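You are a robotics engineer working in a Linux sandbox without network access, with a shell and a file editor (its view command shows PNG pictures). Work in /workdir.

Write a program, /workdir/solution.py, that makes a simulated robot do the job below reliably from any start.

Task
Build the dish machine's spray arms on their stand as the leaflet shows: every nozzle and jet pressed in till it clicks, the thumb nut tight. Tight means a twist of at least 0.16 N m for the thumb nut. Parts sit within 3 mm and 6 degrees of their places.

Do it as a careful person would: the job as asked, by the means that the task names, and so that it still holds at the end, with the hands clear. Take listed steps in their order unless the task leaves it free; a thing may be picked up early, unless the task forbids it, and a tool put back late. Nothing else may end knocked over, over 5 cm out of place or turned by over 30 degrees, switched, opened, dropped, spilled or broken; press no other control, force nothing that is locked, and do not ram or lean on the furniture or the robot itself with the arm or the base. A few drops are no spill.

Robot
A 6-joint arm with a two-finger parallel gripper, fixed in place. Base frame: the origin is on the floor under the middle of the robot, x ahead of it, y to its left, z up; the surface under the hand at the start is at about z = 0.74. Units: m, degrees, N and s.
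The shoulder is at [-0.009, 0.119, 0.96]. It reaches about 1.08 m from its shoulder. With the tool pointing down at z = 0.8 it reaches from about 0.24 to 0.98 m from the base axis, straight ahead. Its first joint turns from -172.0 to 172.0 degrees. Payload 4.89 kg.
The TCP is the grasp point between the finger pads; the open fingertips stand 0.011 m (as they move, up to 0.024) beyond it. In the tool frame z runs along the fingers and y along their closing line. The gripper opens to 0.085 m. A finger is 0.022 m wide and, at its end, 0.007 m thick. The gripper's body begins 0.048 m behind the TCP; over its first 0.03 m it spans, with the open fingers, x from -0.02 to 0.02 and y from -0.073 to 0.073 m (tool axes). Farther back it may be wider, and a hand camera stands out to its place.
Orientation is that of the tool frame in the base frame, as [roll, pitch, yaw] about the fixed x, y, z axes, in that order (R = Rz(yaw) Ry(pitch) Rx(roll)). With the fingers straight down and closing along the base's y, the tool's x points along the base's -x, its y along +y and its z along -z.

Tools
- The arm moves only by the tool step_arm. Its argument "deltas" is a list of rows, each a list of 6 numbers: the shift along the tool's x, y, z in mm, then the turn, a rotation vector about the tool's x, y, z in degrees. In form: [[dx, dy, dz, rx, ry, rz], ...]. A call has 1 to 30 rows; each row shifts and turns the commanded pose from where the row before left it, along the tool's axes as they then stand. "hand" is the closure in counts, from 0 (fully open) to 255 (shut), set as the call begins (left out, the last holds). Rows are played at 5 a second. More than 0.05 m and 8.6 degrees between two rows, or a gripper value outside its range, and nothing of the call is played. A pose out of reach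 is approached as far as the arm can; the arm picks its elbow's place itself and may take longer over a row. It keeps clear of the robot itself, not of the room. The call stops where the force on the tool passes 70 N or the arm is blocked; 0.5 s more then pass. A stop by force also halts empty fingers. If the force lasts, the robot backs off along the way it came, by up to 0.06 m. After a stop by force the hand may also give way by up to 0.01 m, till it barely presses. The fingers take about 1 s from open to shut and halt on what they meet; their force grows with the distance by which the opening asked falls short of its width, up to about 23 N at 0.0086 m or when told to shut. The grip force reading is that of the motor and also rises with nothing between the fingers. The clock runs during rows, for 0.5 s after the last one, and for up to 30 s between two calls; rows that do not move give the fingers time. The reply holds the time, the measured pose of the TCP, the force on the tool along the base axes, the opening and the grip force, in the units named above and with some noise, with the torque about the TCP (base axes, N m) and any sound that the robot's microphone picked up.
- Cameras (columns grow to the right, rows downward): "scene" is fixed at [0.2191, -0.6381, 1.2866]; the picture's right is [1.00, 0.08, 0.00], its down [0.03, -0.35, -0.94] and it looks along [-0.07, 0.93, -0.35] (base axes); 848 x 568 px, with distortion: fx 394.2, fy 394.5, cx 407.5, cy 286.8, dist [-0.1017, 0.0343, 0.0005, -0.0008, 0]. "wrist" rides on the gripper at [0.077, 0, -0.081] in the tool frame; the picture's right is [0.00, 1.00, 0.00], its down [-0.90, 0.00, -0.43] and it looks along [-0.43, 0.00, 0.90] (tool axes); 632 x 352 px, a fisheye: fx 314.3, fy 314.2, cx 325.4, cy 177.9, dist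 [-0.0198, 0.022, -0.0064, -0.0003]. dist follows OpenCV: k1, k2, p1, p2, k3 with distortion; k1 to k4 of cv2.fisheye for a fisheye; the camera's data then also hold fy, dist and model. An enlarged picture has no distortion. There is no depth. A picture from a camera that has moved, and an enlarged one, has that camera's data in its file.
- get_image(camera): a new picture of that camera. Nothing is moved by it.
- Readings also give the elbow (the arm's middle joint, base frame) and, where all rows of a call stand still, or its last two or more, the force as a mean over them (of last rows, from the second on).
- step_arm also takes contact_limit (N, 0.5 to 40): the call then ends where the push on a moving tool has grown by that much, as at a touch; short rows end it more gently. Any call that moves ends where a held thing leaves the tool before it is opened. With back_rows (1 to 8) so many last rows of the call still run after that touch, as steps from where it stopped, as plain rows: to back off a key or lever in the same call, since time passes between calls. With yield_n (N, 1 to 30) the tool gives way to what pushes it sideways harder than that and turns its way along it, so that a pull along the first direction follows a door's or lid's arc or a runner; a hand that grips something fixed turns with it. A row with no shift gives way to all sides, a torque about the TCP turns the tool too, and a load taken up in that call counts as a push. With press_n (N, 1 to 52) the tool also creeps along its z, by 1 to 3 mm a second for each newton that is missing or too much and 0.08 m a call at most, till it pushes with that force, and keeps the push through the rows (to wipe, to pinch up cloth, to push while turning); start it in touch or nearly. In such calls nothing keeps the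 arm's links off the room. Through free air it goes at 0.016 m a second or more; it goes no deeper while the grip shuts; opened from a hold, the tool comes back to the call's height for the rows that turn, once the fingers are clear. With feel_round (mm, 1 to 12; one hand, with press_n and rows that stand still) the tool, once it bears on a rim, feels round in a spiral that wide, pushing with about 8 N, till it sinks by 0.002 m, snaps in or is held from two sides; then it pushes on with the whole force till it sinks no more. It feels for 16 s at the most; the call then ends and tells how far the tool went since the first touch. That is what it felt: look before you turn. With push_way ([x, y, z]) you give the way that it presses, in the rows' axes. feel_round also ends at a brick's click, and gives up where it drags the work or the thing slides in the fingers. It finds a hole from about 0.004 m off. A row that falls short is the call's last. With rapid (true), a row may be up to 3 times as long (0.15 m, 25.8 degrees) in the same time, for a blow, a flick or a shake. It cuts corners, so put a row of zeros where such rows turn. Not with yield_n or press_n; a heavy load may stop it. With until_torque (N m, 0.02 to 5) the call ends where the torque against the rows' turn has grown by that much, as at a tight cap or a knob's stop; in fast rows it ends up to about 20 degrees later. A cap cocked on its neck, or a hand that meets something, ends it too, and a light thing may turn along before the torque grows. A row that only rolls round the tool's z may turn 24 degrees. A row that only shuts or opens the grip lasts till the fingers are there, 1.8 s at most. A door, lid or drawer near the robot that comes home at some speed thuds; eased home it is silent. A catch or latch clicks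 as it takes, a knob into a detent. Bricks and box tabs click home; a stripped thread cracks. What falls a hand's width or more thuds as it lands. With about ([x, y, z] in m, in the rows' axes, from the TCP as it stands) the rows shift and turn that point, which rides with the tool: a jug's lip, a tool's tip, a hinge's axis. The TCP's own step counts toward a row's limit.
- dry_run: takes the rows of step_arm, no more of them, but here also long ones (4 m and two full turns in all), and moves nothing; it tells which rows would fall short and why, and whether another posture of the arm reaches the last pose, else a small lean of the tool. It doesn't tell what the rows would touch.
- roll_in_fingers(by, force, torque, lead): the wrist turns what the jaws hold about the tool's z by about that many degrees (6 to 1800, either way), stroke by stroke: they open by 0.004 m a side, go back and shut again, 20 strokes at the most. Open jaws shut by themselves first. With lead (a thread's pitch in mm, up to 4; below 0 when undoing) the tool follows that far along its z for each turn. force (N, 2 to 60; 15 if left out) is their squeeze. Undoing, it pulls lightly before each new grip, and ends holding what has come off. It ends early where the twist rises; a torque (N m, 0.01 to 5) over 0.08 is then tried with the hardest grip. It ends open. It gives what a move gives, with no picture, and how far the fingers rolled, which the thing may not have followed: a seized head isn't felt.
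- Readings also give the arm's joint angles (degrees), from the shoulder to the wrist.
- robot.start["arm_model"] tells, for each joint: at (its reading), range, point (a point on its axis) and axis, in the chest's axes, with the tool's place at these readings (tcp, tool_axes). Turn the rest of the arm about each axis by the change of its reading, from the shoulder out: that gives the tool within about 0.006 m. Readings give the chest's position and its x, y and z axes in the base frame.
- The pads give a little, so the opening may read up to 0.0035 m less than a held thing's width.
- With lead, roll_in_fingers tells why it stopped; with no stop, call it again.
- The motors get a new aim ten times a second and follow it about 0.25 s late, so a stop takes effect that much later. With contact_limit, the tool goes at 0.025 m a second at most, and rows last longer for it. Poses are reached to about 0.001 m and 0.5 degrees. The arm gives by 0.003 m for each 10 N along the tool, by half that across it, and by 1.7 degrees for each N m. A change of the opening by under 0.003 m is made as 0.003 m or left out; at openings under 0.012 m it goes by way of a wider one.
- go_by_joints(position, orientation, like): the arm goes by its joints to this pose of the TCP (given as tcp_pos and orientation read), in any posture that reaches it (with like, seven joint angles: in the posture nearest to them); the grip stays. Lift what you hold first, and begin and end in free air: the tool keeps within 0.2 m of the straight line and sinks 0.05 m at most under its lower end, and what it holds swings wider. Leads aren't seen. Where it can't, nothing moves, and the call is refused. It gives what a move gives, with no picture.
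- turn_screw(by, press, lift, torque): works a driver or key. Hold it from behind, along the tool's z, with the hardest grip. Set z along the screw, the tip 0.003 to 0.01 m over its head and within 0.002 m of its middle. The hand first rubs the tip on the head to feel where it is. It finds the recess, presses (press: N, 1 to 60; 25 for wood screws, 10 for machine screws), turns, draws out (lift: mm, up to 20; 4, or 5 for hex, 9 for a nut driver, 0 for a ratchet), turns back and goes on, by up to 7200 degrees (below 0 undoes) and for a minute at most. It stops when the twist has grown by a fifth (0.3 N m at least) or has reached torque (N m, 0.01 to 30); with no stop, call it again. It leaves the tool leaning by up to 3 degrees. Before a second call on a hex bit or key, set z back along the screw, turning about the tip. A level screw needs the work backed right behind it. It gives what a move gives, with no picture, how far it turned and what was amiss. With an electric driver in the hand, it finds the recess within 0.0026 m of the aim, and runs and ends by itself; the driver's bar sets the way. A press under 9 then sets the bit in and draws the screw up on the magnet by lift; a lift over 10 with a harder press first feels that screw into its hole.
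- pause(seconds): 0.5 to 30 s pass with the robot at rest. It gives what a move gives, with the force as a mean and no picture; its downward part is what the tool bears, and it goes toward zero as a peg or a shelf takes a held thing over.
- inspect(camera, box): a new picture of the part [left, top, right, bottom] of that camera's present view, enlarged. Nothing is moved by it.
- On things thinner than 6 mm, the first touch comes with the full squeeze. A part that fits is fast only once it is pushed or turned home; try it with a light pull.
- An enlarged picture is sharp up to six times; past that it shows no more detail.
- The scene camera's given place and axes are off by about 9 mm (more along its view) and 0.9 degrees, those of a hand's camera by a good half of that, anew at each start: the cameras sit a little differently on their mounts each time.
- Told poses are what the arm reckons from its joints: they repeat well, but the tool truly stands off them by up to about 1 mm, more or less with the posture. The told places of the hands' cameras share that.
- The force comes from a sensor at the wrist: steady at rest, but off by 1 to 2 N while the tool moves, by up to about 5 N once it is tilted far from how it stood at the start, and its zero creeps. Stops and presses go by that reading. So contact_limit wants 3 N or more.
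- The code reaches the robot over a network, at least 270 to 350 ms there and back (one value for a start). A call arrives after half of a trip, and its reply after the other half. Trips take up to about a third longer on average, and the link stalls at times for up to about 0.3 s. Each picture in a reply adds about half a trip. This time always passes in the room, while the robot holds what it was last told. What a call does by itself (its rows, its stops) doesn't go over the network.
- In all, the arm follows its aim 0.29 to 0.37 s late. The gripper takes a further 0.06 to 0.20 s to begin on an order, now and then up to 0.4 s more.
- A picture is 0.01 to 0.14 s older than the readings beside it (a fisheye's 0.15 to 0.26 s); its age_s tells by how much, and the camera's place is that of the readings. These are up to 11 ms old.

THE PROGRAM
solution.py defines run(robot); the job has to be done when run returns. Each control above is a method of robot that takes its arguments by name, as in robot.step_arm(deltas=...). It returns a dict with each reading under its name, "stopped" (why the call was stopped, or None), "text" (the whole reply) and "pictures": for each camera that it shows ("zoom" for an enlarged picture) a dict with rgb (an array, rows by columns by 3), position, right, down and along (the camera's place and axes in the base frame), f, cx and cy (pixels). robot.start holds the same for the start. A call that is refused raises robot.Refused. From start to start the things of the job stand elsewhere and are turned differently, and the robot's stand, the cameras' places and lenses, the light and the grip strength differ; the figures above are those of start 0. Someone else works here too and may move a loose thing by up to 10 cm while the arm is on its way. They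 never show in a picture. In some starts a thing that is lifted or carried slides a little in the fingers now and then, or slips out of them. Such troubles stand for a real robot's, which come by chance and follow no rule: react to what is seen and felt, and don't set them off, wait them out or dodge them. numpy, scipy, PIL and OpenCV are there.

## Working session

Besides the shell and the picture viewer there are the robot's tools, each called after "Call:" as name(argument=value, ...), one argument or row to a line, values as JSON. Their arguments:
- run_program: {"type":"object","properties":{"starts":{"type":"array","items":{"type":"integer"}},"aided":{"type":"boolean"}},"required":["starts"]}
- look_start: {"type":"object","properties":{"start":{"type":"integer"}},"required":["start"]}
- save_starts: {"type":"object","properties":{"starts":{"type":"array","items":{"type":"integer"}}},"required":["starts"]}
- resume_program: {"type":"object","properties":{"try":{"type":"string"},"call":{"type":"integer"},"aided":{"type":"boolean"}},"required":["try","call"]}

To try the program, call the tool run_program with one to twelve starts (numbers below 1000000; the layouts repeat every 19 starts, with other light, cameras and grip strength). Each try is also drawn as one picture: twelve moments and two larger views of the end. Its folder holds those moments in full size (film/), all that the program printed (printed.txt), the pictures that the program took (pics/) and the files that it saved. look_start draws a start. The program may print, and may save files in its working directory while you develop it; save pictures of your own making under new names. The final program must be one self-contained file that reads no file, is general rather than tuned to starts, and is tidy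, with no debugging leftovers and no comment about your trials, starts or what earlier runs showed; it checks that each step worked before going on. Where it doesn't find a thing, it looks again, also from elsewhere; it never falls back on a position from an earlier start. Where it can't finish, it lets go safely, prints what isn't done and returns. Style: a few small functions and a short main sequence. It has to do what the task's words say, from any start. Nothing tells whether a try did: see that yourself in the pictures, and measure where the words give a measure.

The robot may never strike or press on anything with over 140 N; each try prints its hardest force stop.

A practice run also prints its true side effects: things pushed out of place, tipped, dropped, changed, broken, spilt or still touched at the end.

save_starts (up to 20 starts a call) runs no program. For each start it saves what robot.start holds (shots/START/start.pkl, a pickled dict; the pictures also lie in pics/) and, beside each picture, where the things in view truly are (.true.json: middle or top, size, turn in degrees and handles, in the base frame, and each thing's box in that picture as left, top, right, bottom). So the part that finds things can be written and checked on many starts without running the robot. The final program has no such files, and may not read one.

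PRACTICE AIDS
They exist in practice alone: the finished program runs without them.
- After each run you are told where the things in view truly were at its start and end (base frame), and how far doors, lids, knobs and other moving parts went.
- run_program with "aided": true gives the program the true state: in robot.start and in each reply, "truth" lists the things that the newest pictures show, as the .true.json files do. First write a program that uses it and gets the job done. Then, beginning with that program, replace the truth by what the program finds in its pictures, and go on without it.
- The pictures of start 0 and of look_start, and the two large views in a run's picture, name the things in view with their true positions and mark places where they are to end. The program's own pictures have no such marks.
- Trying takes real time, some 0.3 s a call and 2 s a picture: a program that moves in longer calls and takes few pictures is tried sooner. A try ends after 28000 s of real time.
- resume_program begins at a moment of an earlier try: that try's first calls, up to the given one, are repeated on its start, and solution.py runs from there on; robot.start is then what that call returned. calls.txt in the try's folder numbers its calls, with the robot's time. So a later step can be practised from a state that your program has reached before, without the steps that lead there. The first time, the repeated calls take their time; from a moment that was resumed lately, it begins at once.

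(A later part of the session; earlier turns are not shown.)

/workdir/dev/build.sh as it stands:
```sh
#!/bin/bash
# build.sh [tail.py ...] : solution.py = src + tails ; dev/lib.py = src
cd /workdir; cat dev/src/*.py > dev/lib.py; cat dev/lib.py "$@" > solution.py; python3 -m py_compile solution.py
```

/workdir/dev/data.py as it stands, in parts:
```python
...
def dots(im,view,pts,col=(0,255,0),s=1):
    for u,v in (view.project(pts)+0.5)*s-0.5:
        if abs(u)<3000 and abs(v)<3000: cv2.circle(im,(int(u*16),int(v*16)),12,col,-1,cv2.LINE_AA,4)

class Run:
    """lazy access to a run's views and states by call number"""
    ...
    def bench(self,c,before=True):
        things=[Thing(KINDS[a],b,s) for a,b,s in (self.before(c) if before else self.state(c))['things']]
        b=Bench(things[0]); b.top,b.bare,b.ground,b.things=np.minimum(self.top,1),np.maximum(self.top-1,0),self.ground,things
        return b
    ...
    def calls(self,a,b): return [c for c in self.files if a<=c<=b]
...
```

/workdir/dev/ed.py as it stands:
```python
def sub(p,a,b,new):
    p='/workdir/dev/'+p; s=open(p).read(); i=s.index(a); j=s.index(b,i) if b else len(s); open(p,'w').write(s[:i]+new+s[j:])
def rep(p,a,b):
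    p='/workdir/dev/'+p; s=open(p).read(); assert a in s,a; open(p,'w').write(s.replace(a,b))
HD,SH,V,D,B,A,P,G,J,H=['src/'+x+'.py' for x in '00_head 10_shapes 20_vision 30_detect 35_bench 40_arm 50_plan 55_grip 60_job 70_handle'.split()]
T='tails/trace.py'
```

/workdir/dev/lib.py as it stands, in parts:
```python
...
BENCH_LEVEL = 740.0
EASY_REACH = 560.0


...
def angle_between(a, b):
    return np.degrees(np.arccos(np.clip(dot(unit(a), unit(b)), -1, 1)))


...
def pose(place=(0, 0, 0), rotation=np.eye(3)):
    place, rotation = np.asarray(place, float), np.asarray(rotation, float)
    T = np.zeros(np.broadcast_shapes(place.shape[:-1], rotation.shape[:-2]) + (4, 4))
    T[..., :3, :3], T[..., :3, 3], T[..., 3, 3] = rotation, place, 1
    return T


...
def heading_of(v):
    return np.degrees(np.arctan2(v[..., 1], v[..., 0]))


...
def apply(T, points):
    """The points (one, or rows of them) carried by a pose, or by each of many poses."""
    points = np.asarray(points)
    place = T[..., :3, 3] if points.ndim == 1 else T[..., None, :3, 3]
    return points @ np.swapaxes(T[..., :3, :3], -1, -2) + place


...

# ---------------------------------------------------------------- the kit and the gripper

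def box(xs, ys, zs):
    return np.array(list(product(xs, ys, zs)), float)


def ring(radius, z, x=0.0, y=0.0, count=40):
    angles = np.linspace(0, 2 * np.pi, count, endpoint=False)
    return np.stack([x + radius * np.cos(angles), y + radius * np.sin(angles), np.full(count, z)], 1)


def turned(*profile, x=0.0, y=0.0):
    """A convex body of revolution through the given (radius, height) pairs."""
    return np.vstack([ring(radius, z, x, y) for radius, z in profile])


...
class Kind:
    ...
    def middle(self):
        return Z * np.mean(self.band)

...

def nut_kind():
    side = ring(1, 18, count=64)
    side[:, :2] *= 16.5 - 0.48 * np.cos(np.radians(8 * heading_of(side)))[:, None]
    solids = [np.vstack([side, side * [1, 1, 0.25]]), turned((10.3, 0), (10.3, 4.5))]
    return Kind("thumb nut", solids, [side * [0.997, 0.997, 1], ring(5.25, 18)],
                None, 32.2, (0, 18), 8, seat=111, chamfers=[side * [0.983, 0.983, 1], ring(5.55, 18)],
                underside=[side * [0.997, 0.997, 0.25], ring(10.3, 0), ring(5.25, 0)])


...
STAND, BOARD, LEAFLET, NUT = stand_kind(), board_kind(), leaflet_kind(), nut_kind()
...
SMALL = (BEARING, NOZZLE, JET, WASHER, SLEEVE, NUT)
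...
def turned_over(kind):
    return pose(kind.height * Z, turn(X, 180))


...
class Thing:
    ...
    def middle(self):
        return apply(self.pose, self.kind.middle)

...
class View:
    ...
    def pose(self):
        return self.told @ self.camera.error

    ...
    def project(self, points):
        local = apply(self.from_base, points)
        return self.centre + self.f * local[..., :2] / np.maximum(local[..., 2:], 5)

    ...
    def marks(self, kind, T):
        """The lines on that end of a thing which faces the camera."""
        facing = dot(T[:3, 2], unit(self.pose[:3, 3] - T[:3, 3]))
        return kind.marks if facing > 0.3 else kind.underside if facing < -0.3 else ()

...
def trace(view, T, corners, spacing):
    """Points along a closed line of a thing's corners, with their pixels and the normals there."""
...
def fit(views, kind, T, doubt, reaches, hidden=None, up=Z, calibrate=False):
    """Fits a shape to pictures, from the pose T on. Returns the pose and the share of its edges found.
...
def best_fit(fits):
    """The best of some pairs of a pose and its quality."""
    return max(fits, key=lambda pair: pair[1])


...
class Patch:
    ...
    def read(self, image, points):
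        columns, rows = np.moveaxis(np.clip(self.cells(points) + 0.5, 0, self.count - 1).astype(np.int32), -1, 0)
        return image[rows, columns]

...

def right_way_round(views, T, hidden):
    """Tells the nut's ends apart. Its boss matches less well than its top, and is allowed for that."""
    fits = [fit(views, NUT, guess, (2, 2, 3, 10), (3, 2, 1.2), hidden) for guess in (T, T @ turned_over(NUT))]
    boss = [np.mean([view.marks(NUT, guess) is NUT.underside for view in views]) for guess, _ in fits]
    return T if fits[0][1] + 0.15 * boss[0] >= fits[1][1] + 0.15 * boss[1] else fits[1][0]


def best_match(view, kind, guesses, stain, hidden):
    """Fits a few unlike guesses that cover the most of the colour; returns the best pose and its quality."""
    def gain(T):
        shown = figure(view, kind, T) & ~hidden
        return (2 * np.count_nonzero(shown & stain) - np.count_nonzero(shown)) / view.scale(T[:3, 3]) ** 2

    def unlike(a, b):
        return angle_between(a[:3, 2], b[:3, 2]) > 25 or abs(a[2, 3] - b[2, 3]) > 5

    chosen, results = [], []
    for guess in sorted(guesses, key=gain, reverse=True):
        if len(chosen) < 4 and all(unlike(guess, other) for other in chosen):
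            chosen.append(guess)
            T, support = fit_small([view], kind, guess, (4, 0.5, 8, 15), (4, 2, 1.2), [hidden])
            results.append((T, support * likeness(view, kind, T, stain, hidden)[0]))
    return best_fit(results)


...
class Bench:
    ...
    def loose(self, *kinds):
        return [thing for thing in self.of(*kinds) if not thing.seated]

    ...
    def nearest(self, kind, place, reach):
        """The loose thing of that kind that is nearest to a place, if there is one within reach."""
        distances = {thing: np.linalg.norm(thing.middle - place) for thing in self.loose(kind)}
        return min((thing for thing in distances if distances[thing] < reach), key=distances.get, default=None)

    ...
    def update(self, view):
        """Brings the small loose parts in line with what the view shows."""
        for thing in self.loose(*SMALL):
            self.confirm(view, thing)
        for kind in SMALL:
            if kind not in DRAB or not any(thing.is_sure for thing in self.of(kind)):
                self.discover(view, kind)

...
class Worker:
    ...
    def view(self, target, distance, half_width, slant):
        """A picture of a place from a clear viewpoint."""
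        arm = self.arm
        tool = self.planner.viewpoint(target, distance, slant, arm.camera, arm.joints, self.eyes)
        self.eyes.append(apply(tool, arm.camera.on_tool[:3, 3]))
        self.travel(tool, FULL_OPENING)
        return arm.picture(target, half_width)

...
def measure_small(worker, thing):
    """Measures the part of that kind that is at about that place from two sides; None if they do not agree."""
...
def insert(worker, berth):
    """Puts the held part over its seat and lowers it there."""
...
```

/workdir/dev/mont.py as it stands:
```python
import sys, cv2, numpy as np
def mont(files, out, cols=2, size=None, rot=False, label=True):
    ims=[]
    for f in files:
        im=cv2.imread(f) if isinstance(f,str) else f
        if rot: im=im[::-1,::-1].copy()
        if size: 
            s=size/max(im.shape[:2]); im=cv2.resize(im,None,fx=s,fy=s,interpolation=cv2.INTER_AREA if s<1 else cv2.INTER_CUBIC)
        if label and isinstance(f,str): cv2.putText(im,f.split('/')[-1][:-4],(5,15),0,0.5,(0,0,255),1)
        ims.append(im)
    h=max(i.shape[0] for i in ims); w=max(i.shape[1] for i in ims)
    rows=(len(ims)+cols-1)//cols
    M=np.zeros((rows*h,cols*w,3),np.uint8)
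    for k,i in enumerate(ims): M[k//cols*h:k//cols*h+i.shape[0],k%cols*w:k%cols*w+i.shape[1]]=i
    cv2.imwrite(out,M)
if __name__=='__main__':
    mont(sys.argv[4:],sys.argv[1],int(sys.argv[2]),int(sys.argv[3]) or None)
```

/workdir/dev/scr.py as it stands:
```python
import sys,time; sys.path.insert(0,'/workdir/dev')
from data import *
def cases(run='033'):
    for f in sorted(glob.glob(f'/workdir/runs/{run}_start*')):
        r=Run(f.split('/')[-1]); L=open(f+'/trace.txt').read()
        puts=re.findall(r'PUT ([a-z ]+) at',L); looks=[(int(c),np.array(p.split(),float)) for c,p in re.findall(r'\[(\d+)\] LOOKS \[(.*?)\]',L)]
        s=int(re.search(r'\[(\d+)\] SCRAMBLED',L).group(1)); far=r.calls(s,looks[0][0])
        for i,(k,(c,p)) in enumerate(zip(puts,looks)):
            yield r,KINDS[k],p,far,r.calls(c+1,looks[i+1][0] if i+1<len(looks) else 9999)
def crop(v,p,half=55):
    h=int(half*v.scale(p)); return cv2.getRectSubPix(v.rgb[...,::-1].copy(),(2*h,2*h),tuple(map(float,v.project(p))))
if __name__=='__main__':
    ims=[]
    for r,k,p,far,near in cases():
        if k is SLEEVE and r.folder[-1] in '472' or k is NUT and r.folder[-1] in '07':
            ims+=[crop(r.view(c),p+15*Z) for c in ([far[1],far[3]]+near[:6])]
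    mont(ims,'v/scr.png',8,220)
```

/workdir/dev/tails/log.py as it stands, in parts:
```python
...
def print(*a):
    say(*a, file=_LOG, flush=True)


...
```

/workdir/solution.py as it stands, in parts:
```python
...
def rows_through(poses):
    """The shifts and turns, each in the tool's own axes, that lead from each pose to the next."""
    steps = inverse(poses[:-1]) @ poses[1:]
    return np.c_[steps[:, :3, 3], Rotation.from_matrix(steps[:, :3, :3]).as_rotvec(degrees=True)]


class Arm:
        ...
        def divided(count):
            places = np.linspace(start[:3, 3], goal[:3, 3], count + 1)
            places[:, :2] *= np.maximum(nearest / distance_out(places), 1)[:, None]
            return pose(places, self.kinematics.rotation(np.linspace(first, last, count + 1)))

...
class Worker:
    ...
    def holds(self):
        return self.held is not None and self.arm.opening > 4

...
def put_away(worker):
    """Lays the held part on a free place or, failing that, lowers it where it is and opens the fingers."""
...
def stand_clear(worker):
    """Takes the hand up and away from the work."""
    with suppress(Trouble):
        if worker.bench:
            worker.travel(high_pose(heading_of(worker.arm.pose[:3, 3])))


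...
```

View /workdir/v/a1.png

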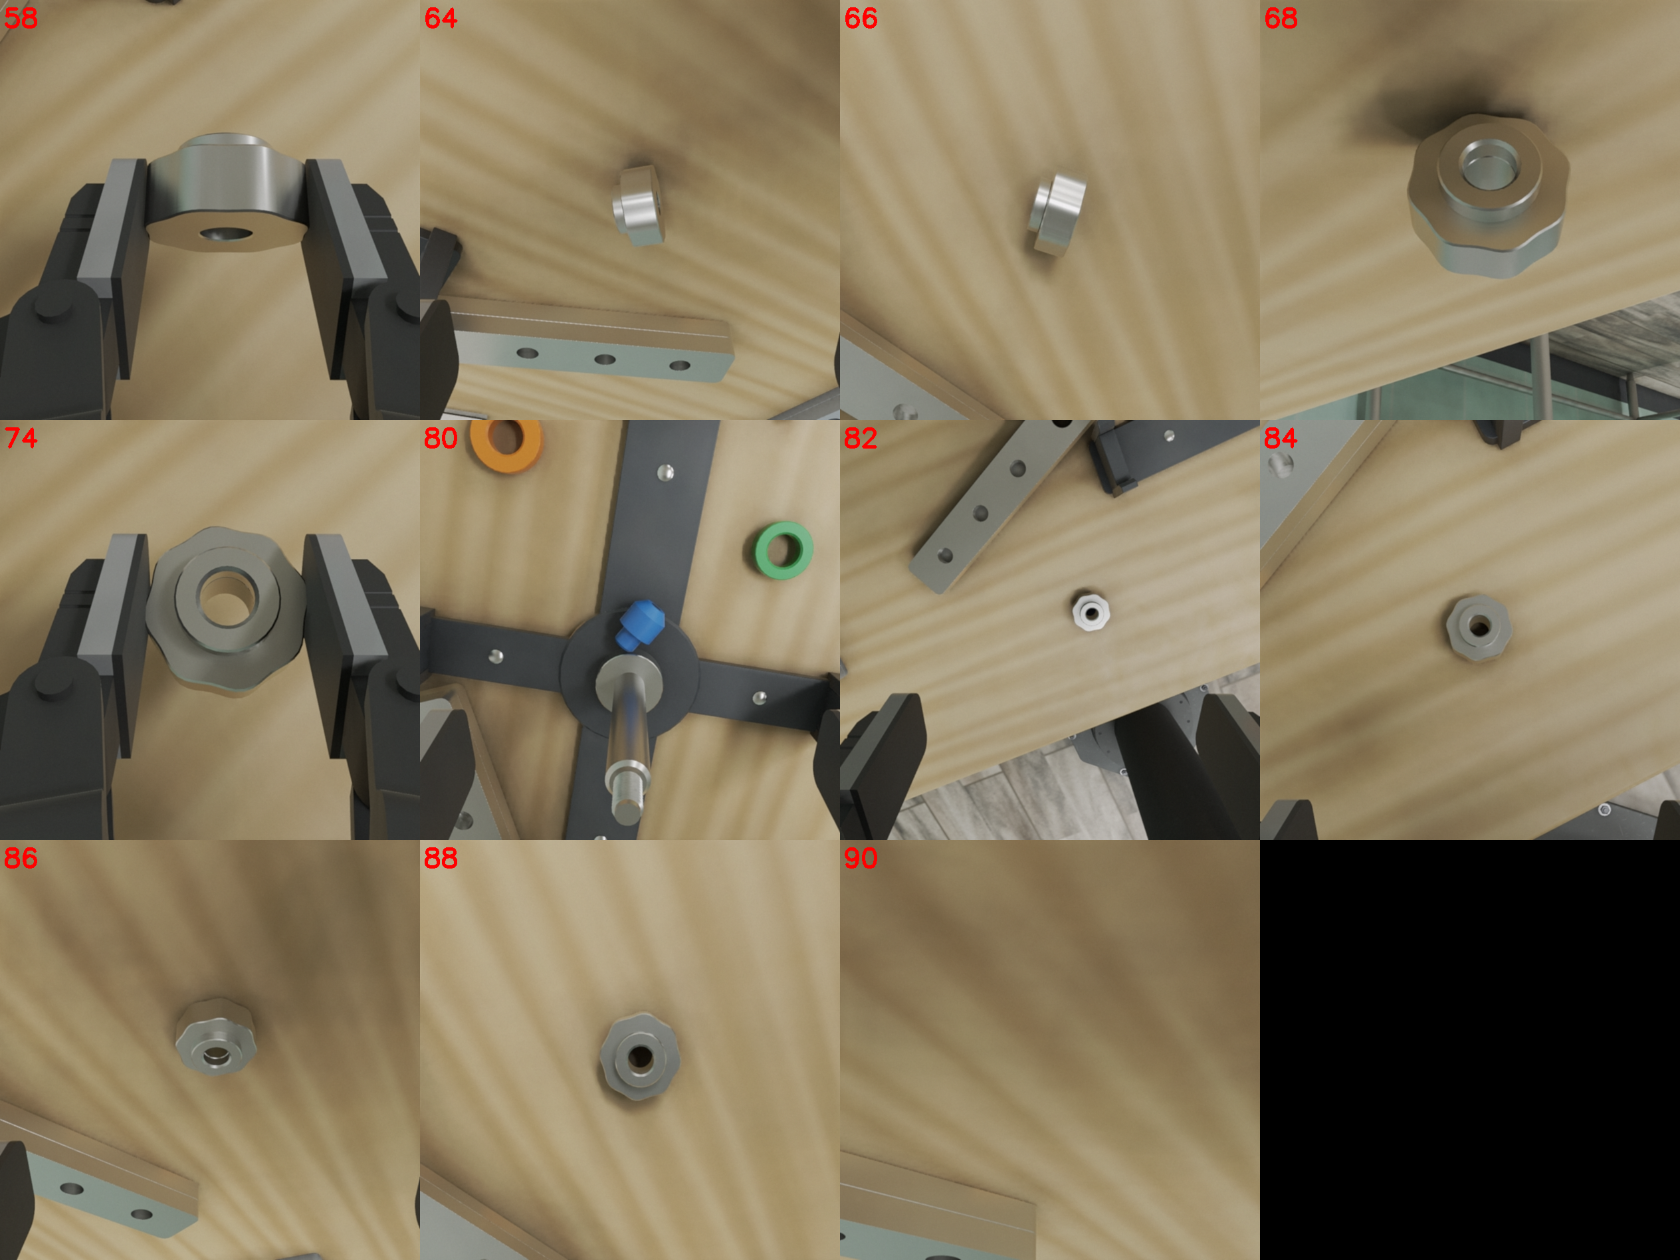

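View /workdir/v/a2.png

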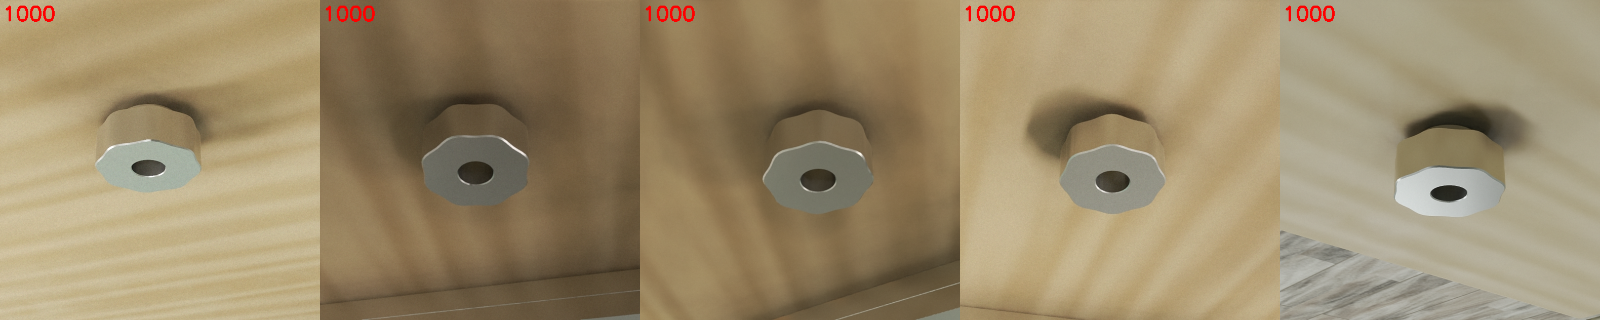

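```bash
cd /workdir && cat /tmp/tip9.py | head -60; grep -l "examine -> thumb nut" runs/0{30,35}_start*/trace.txt | wc -l
```

```text
import sys,copy; sys.path.insert(0,'/workdir/dev')
from scr import *
class W:
    def __init__(s,b,views): s.bench,s.views=b,list(views)
    def look(s,*a):
        v=s.views.pop(0); s.bench.update(v); return v
def one(case):
    r,k,p,far,near=case; t0=time.process_time()
    b=r.bench(near[0]); b.things=[t for t in b.things if t.kind is not k]
    for c in near[:4]:
        if not b.of(NUT): b.discover(r.view(c),NUT)
    t=max(b.of(NUT),key=lambda t:t.quality); b.things=[x for x in b.things if x.kind is not k or x is t]
    out=[]
    for pair in ((4,5),(6,5),(6,7),(4,7)):
        m=measure_small(W(b,[r.view(near[i]) for i in pair]),t)
        out.append((f' {m.quality:.2f} tilt {angle_between(m.axis,Z):.0f} z {m.middle[2]-b.level:.1f}' if m else ' None'))
    return f'{r.folder[-3:]} {" |".join(out)} cpu {time.process_time()-t0:.0f}'
C=[c for run in ('037','033') for c in cases(run) if c[1] is NUT and not (run=='037' and c[0].folder[-3:] in('rt0','t11'))]
def idx(i): return one(C[i])
from multiprocessing import Pool
with Pool(2) as p:
    for s in p.imap(idx,range(len(C))): print(s,flush=True)
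24
```

```bash
cd /workdir && cat > /tmp/e1.py <<'E'
import sys; sys.path.insert(0,'/workdir/dev')
from ed import *
sub(D,'def right_way_round','def best_match','''def right_way_round(views, T, hidden):
    """Tells the nut's ends apart. Its boss matches less well than its top, and is allowed for that."""
    def judged(guess):
        fitted, support = fit(views, NUT, guess, (2, 2, 3, 10), (3, 2, 1.2), hidden)
        return fitted, support + 0.15 * np.mean([view.marks(NUT, fitted) is NUT.underside for view in views])

    flips = [T @ pose(by * Z) @ turned_over(NUT) for by in (0, NUT_BOSS)]
    return best_fit([(T, judged(T)[1]), *map(judged, flips)])[0]


''')
rep(HD,'EASY_REACH = 560.0\n','EASY_REACH = 560.0\n')
rep(SH,'''def nut_kind():
    side = ring(1, 18, count=64)
    side[:, :2] *= 16.5 - 0.48 * np.cos(np.radians(8 * heading_of(side)))[:, None]
    solids = [np.vstack([side, side * [1, 1, 0.25]]), turned((10.3, 0), (10.3, 4.5))]
''','''def nut_kind():
    side = ring(1, 18, count=64)
    side[:, :2] *= 16.5 - 0.48 * np.cos(np.radians(8 * heading_of(side)))[:, None]
    shoulder = side * [1, 1, NUT_BOSS / 18]
    solids = [np.vstack([side, shoulder]), turned((10.3, 0), (10.3, NUT_BOSS))]
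''')
rep(SH,'underside=[side * [0.997, 0.997, 0.25], ','underside=[shoulder * [0.997, 0.997, 1], ')
rep(SH,'''# ---------------------------------------------------------------- the kit and the gripper

''','''# ---------------------------------------------------------------- the kit and the gripper

NUT_BOSS = 4.5


''')
E
python3 /tmp/e1.py; dev/build.sh; cat > /tmp/fl.py <<'E'
import sys,re,time; sys.path.insert(0,'/workdir/dev')
from data import *
import lib
class W:
    def __init__(s,b,views): s.bench,s.views=b,list(views)
    def look(s,*a):
        v=s.views.pop(0); s.bench.update(v); return v
C=[]
for f in sorted(glob.glob('/workdir/runs/04[0]_start*/trace.txt')+glob.glob('/workdir/runs/03[059]_start*/trace.txt')):
    for m in re.finditer(r'\[(\d+)\] examine -> thumb nut \[(.*?)\] tilt (\d+) q(.*)',open(f).read()):
        C.append((f.split('/')[-2],int(m[1]),int(m[3]),m[2]))
log=[]
def rw(views,T,hidden):
    def judged(guess):
        fitted, support = fit(views, NUT, guess, (2, 2, 3, 10), (3, 2, 1.2), hidden)
        return support + 0.15 * np.mean([view.marks(NUT, fitted) is NUT.underside for view in views])
    log[:]=[round(float(judged(g)),2) for g in (T,T@turned_over(NUT),T@pose(4.5*Z)@turned_over(NUT))]
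    return _rw(views,T,hidden)
_rw=lib.right_way_round; lib.right_way_round=rw
def one(i):
    name,c,tilt,p=C[i]
    try:
        r=Run(name); cs=r.calls(0,c+1)[-2:]
        b=r.bench(cs[0])
        if not b.loose(NUT): return f'{name} {c} no nut'
        t=b.nearest(NUT,np.array(p.split(),float),200)
        b.things=[x for x in b.things if x.kind not in SMALL or x is t or x.seated]
        m=lib.measure_small(W(b,[r.view(k) for k in cs]),t)
    except Exception as e: return f'{name} {c} ERR {e!r}'
    return f'{name} {c} was {tilt}: '+(f'q {m.quality:.2f} tilt {angle_between(m.axis,Z):.0f} z {m.middle[2]-b.level:.1f} {log}' if m else 'None')
from multiprocessing import Pool
with Pool(2) as p:
    for s in p.imap(one,range(len(C))): print(s,flush=True)
E
OMP_NUM_THREADS=1 python3 /tmp/fl.py
```

```text
030_start52 491 was 2: q 1.00 tilt 2 z 8.5 [1.0, 0.67, 0.69]
030_start52 507 was 1: q 1.00 tilt 0 z 9.2 [0.99, 0.61, 0.71]
030_start57 542 was 1: q 0.99 tilt 1 z 8.4 [0.99, 0.7, 0.7]
030_start58 503 was 1: q 0.94 tilt 1 z 8.8 [0.93, 0.56, 0.72]
030_start59 540 was 1: q 0.87 tilt 1 z 18.3 [0.87, 0.54, 0.7]
030_start60 579 was 1: q 0.84 tilt 1 z 9.5 [0.84, 0.61, 0.65]
030_start61 463 was 1: q 0.88 tilt 0 z 9.7 [0.88, 0.54, 0.69]
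030_start62 633 was 1: q 0.92 tilt 1 z 9.3 [0.92, 0.64, 0.71]
030_start63 508 was 1: q 0.92 tilt 1 z 9.2 [0.92, 0.69, 0.7]
030_start64 492 was 2: q 0.93 tilt 1 z 9.1 [0.93, 0.62, 0.67]
030_start65 550 was 2: q 0.92 tilt 2 z 8.2 [0.92, 0.56, 0.66]
030_start66 585 was 2: q 0.90 tilt 1 z 9.1 [0.89, 0.52, 0.6]
030_start66 601 was 0: q 0.95 tilt 0 z 9.5 [0.95, 0.65, 0.7]
030_start67 503 was 1: q 0.95 tilt 1 z 8.7 [0.95, 0.69, 0.69]
035_start68 646 was 1: q 0.86 tilt 1 z 9.4 [0.86, 0.5, 0.63]
035_start69 478 was 1: q 0.87 tilt 1 z 9.3 [0.87, 0.56, 0.7]
035_start70 529 was 1: q 0.84 tilt 0 z 9.3 [0.84, 0.5, 0.64]
035_start71 501 was 1: q 0.94 tilt 1 z 9.0 [0.95, 0.54, 0.72]
035_start71 517 was 1: q 0.83 tilt 1 z 9.1 [0.83, 0.61, 0.64]
035_start72 491 was 2: q 0.82 tilt 1 z 17.1 [0.79, 0.53, 0.66]
035_start73 476 was 1: q 0.90 tilt 1 z 9.1 [0.91, 0.7, 0.72]
035_start74 446 was 1: q 0.89 tilt 1 z 8.6 [0.89, 0.57, 0.7]
035_start75 562 was 1: q 0.92 tilt 1 z 9.9 [0.92, 0.67, 0.72]
035_start76 511 was 1: q 1.00 tilt 1 z 8.9 [1.0, 0.7, 0.72]
035_start77 541 was 2: q 0.85 tilt 2 z 9.0 [0.84, 0.58, 0.63]
035_start78 576 was 0: q 0.69 tilt 0 z 17.3 [0.7, 0.52, 0.61]
035_start79 534 was 1: q 0.87 tilt 1 z 9.4 [0.86, 0.57, 0.64]
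039_start0 63 was 2: q 0.89 tilt 2 z 9.0 [0.91, 0.6, 0.65]
039_start12 53 was 2: q 0.86 tilt 1 z 9.2 [0.86, 0.57, 0.65]
039_start12 167 was 1: q 0.88 tilt 1 z 9.0 [0.87, 0.69, 0.67]
039_start12 606 was 1: q 0.90 tilt 1 z 8.4 [0.89, 0.64, 0.66]
039_start7 53 was 1: q 0.88 tilt 1 z 9.6 [0.87, 0.5, 0.68]
039_start7 72 was 1: q 0.97 tilt 1 z 8.8 [0.96, 0.65, 0.68]
039_start7 193 was 22: q 1.00 tilt 22 z 12.5 [1.0, 0.6, 0.7]
039_start7 748 was 1: q 0.94 tilt 1 z 8.7 [0.93, 0.58, 0.66]
039_start7 768 was 1: q 0.92 tilt 1 z 8.7 [0.92, 0.57, 0.73]
039_start8 49 was 0: q 0.94 tilt 0 z 9.2 [0.94, 0.55, 0.7]
039_start8 178 was 21: q 0.92 tilt 21 z 12.6 [0.91, 0.41, 0.67]
039_start8 664 was 1: q 0.91 tilt 1 z 9.9 [0.91, 0.64, 0.73]
040_start1 49 was 1: q 0.86 tilt 1 z 9.2 [0.86, 0.68, 0.68]
040_start1 66 was 90: q 0.64 tilt 90 z 17.3 [0.65, 0.43, 0.51]
040_start1 88 was 1: q 0.70 tilt 180 z 8.4 [0.73, 0.65, 0.91]
040_start10 55 was 1: q 0.59 tilt 1 z 10.0 [0.59, 0.47, 0.51]
040_start10 80 was 89: q 0.70 tilt 89 z 17.0 [0.78, 0.37, 0.76]
040_start10 92 was 91: q 0.66 tilt 91 z 17.7 [0.65, 0.25, 0.6]
040_start10 96 was 91: q 0.73 tilt 91 z 16.6 [0.73, 0.29, 0.57]
040_start10 112 was 1: q 0.88 tilt 1 z 10.4 [0.87, 0.54, 0.64]
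040_start14 53 was 1: q 0.99 tilt 1 z 9.3 [0.98, 0.63, 0.71]
040_start14 80 was 91: q 0.64 tilt 91 z 16.4 [0.71, 0.28, 0.55]
040_start14 84 was 90: q 0.65 tilt 90 z 17.0 [0.75, 0.28, 0.59]
040_start14 101 was 0: q 0.99 tilt 0 z 8.3 [0.98, 0.63, 0.68]
040_start3 52 was 1: q 0.89 tilt 1 z 9.2 [0.88, 0.56, 0.7]
040_start3 76 was 90: q 0.61 tilt 90 z 16.7 [0.68, 0.35, 0.52]
040_start3 80 was 90: q 0.75 tilt 90 z 17.0 [0.82, 0.32, 0.67]
040_start3 97 was 1: q 0.93 tilt 1 z 8.4 [0.93, 0.64, 0.66]
040_start5 55 was 1: q 0.92 tilt 1 z 8.7 [0.91, 0.64, 0.64]
040_start5 72 was 91: q 0.73 tilt 91 z 16.6 [0.72, 0.29, 0.51]
040_start5 84 was 90: q 0.71 tilt 90 z 16.3 [0.7, 0.52, 0.5]
040_start5 94 was 91: q 0.74 tilt 91 z 16.5 [0.74, 0.27, 0.57]
040_start5 110 was 1: q 0.95 tilt 1 z 9.0 [0.95, 0.67, 0.67]
040_start9 57 was 1: q 0.91 tilt 1 z 9.2 [0.9, 0.55, 0.68]
040_start9 73 was 90: q 0.71 tilt 90 z 16.5 [0.7, 0.42, 0.49]
040_start9 85 was 91: q 0.68 tilt 91 z 16.4 [0.69, 0.63, 0.59]
040_start9 89 was 91: q 0.75 tilt 91 z 16.3 [0.76, 0.28, 0.53]
040_start9 105 was 1: q 0.85 tilt 1 z 9.0 [0.85, 0.65, 0.64]
```

```bash
cd /workdir && cat > /tmp/a1.py <<'E'
import sys; sys.path.insert(0,'/workdir/dev')
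from data import *
ims=[]
for name,c in (('040_start10',55),('035_start78',576)):
    r=Run(name); cs=r.calls(0,c+1)[-2:]; b=r.bench(c+1,before=False)
    t=b.loose(NUT)[0]
    for k in cs:
        v=r.view(k); u=v.project(t.middle).astype(int)
        im=cv2.resize(v.rgb[...,::-1],None,fx=2,fy=2,interpolation=cv2.INTER_CUBIC); raw=im.copy()
        for m in NUT.marks: dots(im,v,apply(t.pose,m),s=2)
        crop=lambda a:a[max(2*u[1]-190,0):,max(2*u[0]-190,0):][:380,:380]
        ims.append(np.vstack([crop(raw),crop(im)]))
cv2.imwrite('v/a1.png',np.hstack(ims))
E
python3 /tmp/a1.py; sed -i 's/support + 0.15 \* np.mean/support + 0.1 * np.mean/' dev/src/30_detect.py; dev/build.sh; OMP_NUM_THREADS=1 python3 /tmp/tip9.py
```

```text
t12  0.94 tilt 2 z 9.2 | 0.96 tilt 2 z 8.7 | 0.93 tilt 1 z 8.9 | 0.85 tilt 1 z 9.1 cpu 4
t14  0.93 tilt 25 z 12.2 | 0.96 tilt 24 z 12.0 | 0.96 tilt 24 z 12.4 | 0.91 tilt 24 z 12.0 cpu 8
t15  0.93 tilt 26 z 12.7 | 1.00 tilt 26 z 12.7 | 1.00 tilt 26 z 13.4 | 0.94 tilt 25 z 12.8 cpu 10
t17  0.99 tilt 22 z 12.4 | 0.98 tilt 23 z 12.7 | 0.94 tilt 23 z 13.1 | 0.96 tilt 22 z 12.5 cpu 5
rt2  0.78 tilt 180 z 9.2 | 0.83 tilt 179 z 9.8 | 0.86 tilt 179 z 10.1 | 0.86 tilt 179 z 9.1 cpu 7
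rt4  0.93 tilt 33 z 11.0 | 0.93 tilt 33 z 10.9 | 0.95 tilt 33 z 10.9 | 0.95 tilt 33 z 10.8 cpu 7
rt7  0.95 tilt 20 z 11.6 | 0.95 tilt 21 z 11.8 | 0.91 tilt 21 z 11.9 | 0.89 tilt 20 z 11.1 cpu 7
rt8  0.95 tilt 21 z 12.1 | 0.94 tilt 22 z 12.2 | 0.92 tilt 22 z 12.4 | 0.90 tilt 21 z 12.3 cpu 5
rt0  0.96 tilt 0 z 15.0 | 0.94 tilt 1 z 14.5 | 0.94 tilt 0 z 14.4 | 0.96 tilt 0 z 14.8 cpu 4
rt1  0.99 tilt 0 z 15.0 | 0.92 tilt 1 z 15.0 | 0.98 tilt 1 z 15.4 | 0.99 tilt 0 z 14.7 cpu 9
t10  0.97 tilt 5 z 16.1 | 0.97 tilt 5 z 16.1 | 0.98 tilt 5 z 16.1 | 0.99 tilt 5 z 16.2 cpu 7
t12  0.97 tilt 1 z 15.2 | 0.99 tilt 1 z 14.9 | 0.92 tilt 1 z 15.1 | 0.94 tilt 1 z 15.1 cpu 4
rt4  0.92 tilt 1 z 15.9 | 0.96 tilt 1 z 16.0 | 0.97 tilt 0 z 16.1 | 1.00 tilt 1 z 16.1 cpu 5
rt5  0.88 tilt 1 z 16.9 | 0.80 tilt 1 z 17.2 | 0.82 tilt 2 z 17.5 | 0.88 tilt 1 z 17.3 cpu 9
rt6  0.89 tilt 1 z 14.8 | 0.96 tilt 1 z 14.7 | 0.95 tilt 1 z 15.6 | 0.95 tilt 1 z 15.2 cpu 5
rt7  0.97 tilt 7 z 15.4 | 0.95 tilt 8 z 15.5 | 0.89 tilt 8 z 15.1 | 0.94 tilt 8 z 15.2 cpu 3
```

View /workdir/v/a1.png

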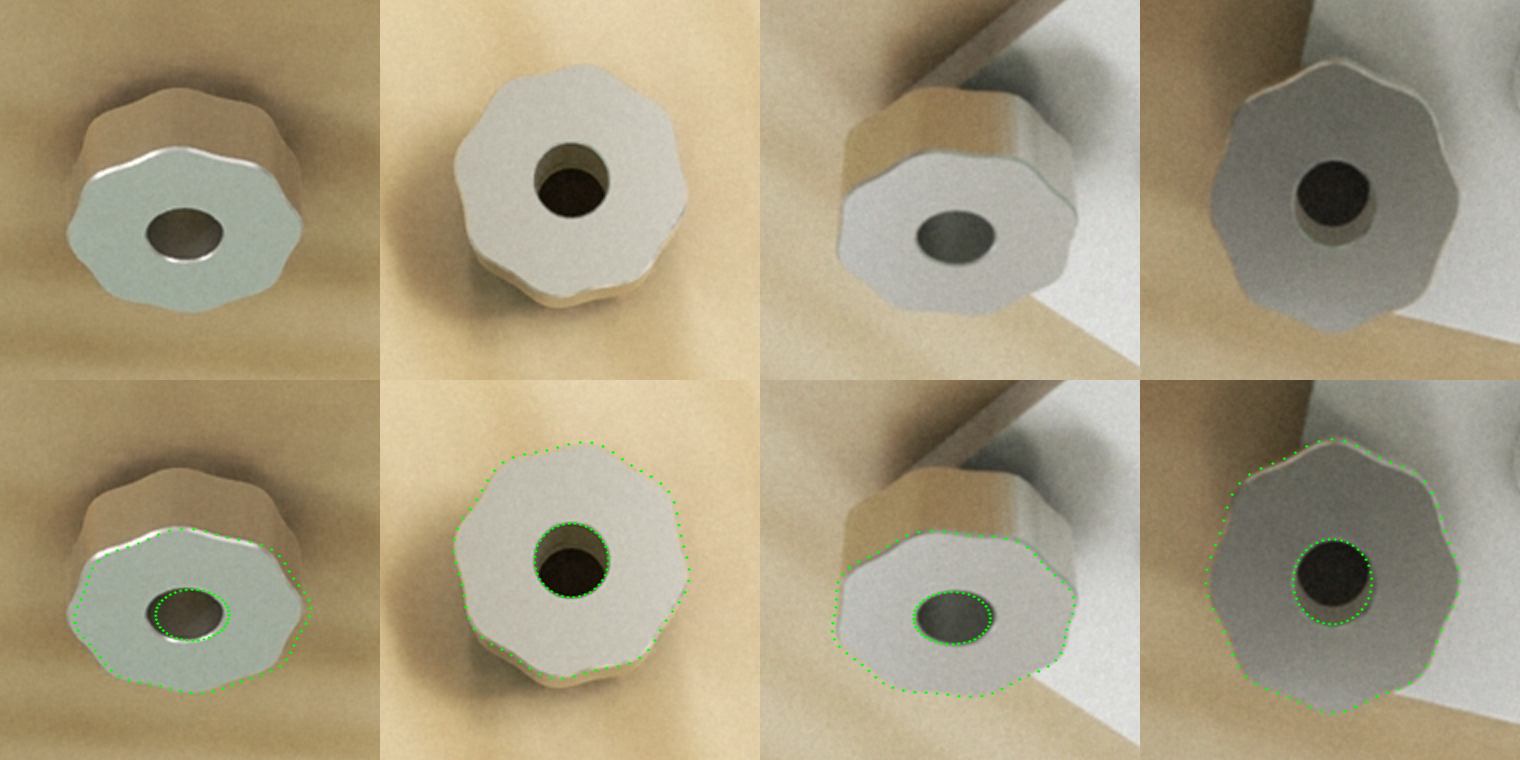

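```bash
cd /workdir && dev/build.sh && awk 'length>120{print FILENAME": "FNR": "length}' solution.py; python3 - <<'E'
import ast,re,collections
src=open('/workdir/solution.py').read(); t=ast.parse(src)
words=collections.Counter(re.findall(r'[A-Za-z_]\w*',re.sub(r'""".*?"""|#.*','',src,flags=re.S if False else 0)))
defs=[]
for n in ast.walk(t):
    if isinstance(n,(ast.FunctionDef,ast.ClassDef)): defs.append(n.name)
    if isinstance(n,(ast.Import,ast.ImportFrom)): defs+= [a.asname or a.name for a in n.names]
for n in t.body:
    if isinstance(n,ast.Assign):
        defs+=[x.id for tg in n.targets for x in ast.walk(tg) if isinstance(x,ast.Name)]
print('unused',[d for d in defs if words[d]<2])
for f in ast.walk(t):
    if isinstance(f,ast.FunctionDef):
        st={x.id for x in ast.walk(f) if isinstance(x,ast.Name) and isinstance(x.ctx,ast.Store)}|{a.arg for a in f.args.args}
        ld={x.id for x in ast.walk(f) if isinstance(x,ast.Name) and isinstance(x.ctx,ast.Load)}
        u=st-ld-{'_','self'}
        if u: print(f.name,u)
        if f.end_lineno-f.lineno>26: print('long',f.name,f.end_lineno-f.lineno)
attrs=collections.Counter(x.attr for x in ast.walk(t) if isinstance(x,ast.Attribute) and isinstance(x.ctx,ast.Load))
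print({x.attr for x in ast.walk(t) if isinstance(x,ast.Attribute) and isinstance(x.ctx,ast.Store) and not attrs[x.attr]})
E
grep -n "print(" solution.py; grep -nic "trial\|start [0-9]\|run 0" solution.py; grep -ni "trial\|start [0-9]\|run 0" solution.py
```

```text
unused []
long fit 30
set()
2017:    print(f"Setback: {trouble}.")
2127:        print("The spray arms are built.")
2130:        print(f"Stopped, as {trouble}. Not done: {', '.join(left)}.")
2
1124:        trial = divided(12)
1125:        steps = rows_through(trial) * [1, 1, 1, 5, 5, 5]
```

```bash
cd /workdir && cat > /tmp/e1.py <<'E'
import sys; sys.path.insert(0,'/workdir/dev')
from ed import *
rep(A,'''        trial = divided(12)
        steps = rows_through(trial) * [1, 1, 1, 5, 5, 5]
''','''        steps = rows_through(divided(12)) * [1, 1, 1, 5, 5, 5]
''')
rep(H,'''    """Takes the hand up and away from the work."""
    with suppress(Trouble):
        if worker.bench:
''','''    """Puts down what the hand may still hold, and takes it up and away from the work."""
    with suppress(Trouble):
        if worker.holds():
            put_away(worker)
        if worker.bench:
''')
E
python3 /tmp/e1.py; dev/build.sh; tail -32 solution.py; cp solution.py dev/sol_041.py
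```

```text
                height = height_over_seat(worker, kind, seat)
            make_fast(worker, kind, seat, height)
            return worker.bench.add(Thing(kind, seat, seated=True))
        except Trouble as trouble:
            recover(worker, trouble)
            searches += isinstance(trouble, Missing)
            if searches == 3:
                break
    raise Trouble(f"the {kind.name} could not be fitted")


def stand_clear(worker):
    """Puts down what the hand may still hold, and takes it up and away from the work."""
    with suppress(Trouble):
        if worker.holds():
            put_away(worker)
        if worker.bench:
            worker.travel(high_pose(heading_of(worker.arm.pose[:3, 3])))


def run(robot):
    worker = Worker(robot)
    try:
        survey(worker)
        for kind in ORDER:
            for seat in seats(worker.bench, kind):
                install(worker, kind, seat)
        print("The spray arms are built.")
    except Trouble as trouble:
        left = [kind.name for kind in ORDER if not worker.bench or worker.bench.lacking(kind)]
        print(f"Stopped, as {trouble}. Not done: {', '.join(left)}.")
    stand_clear(worker)
```

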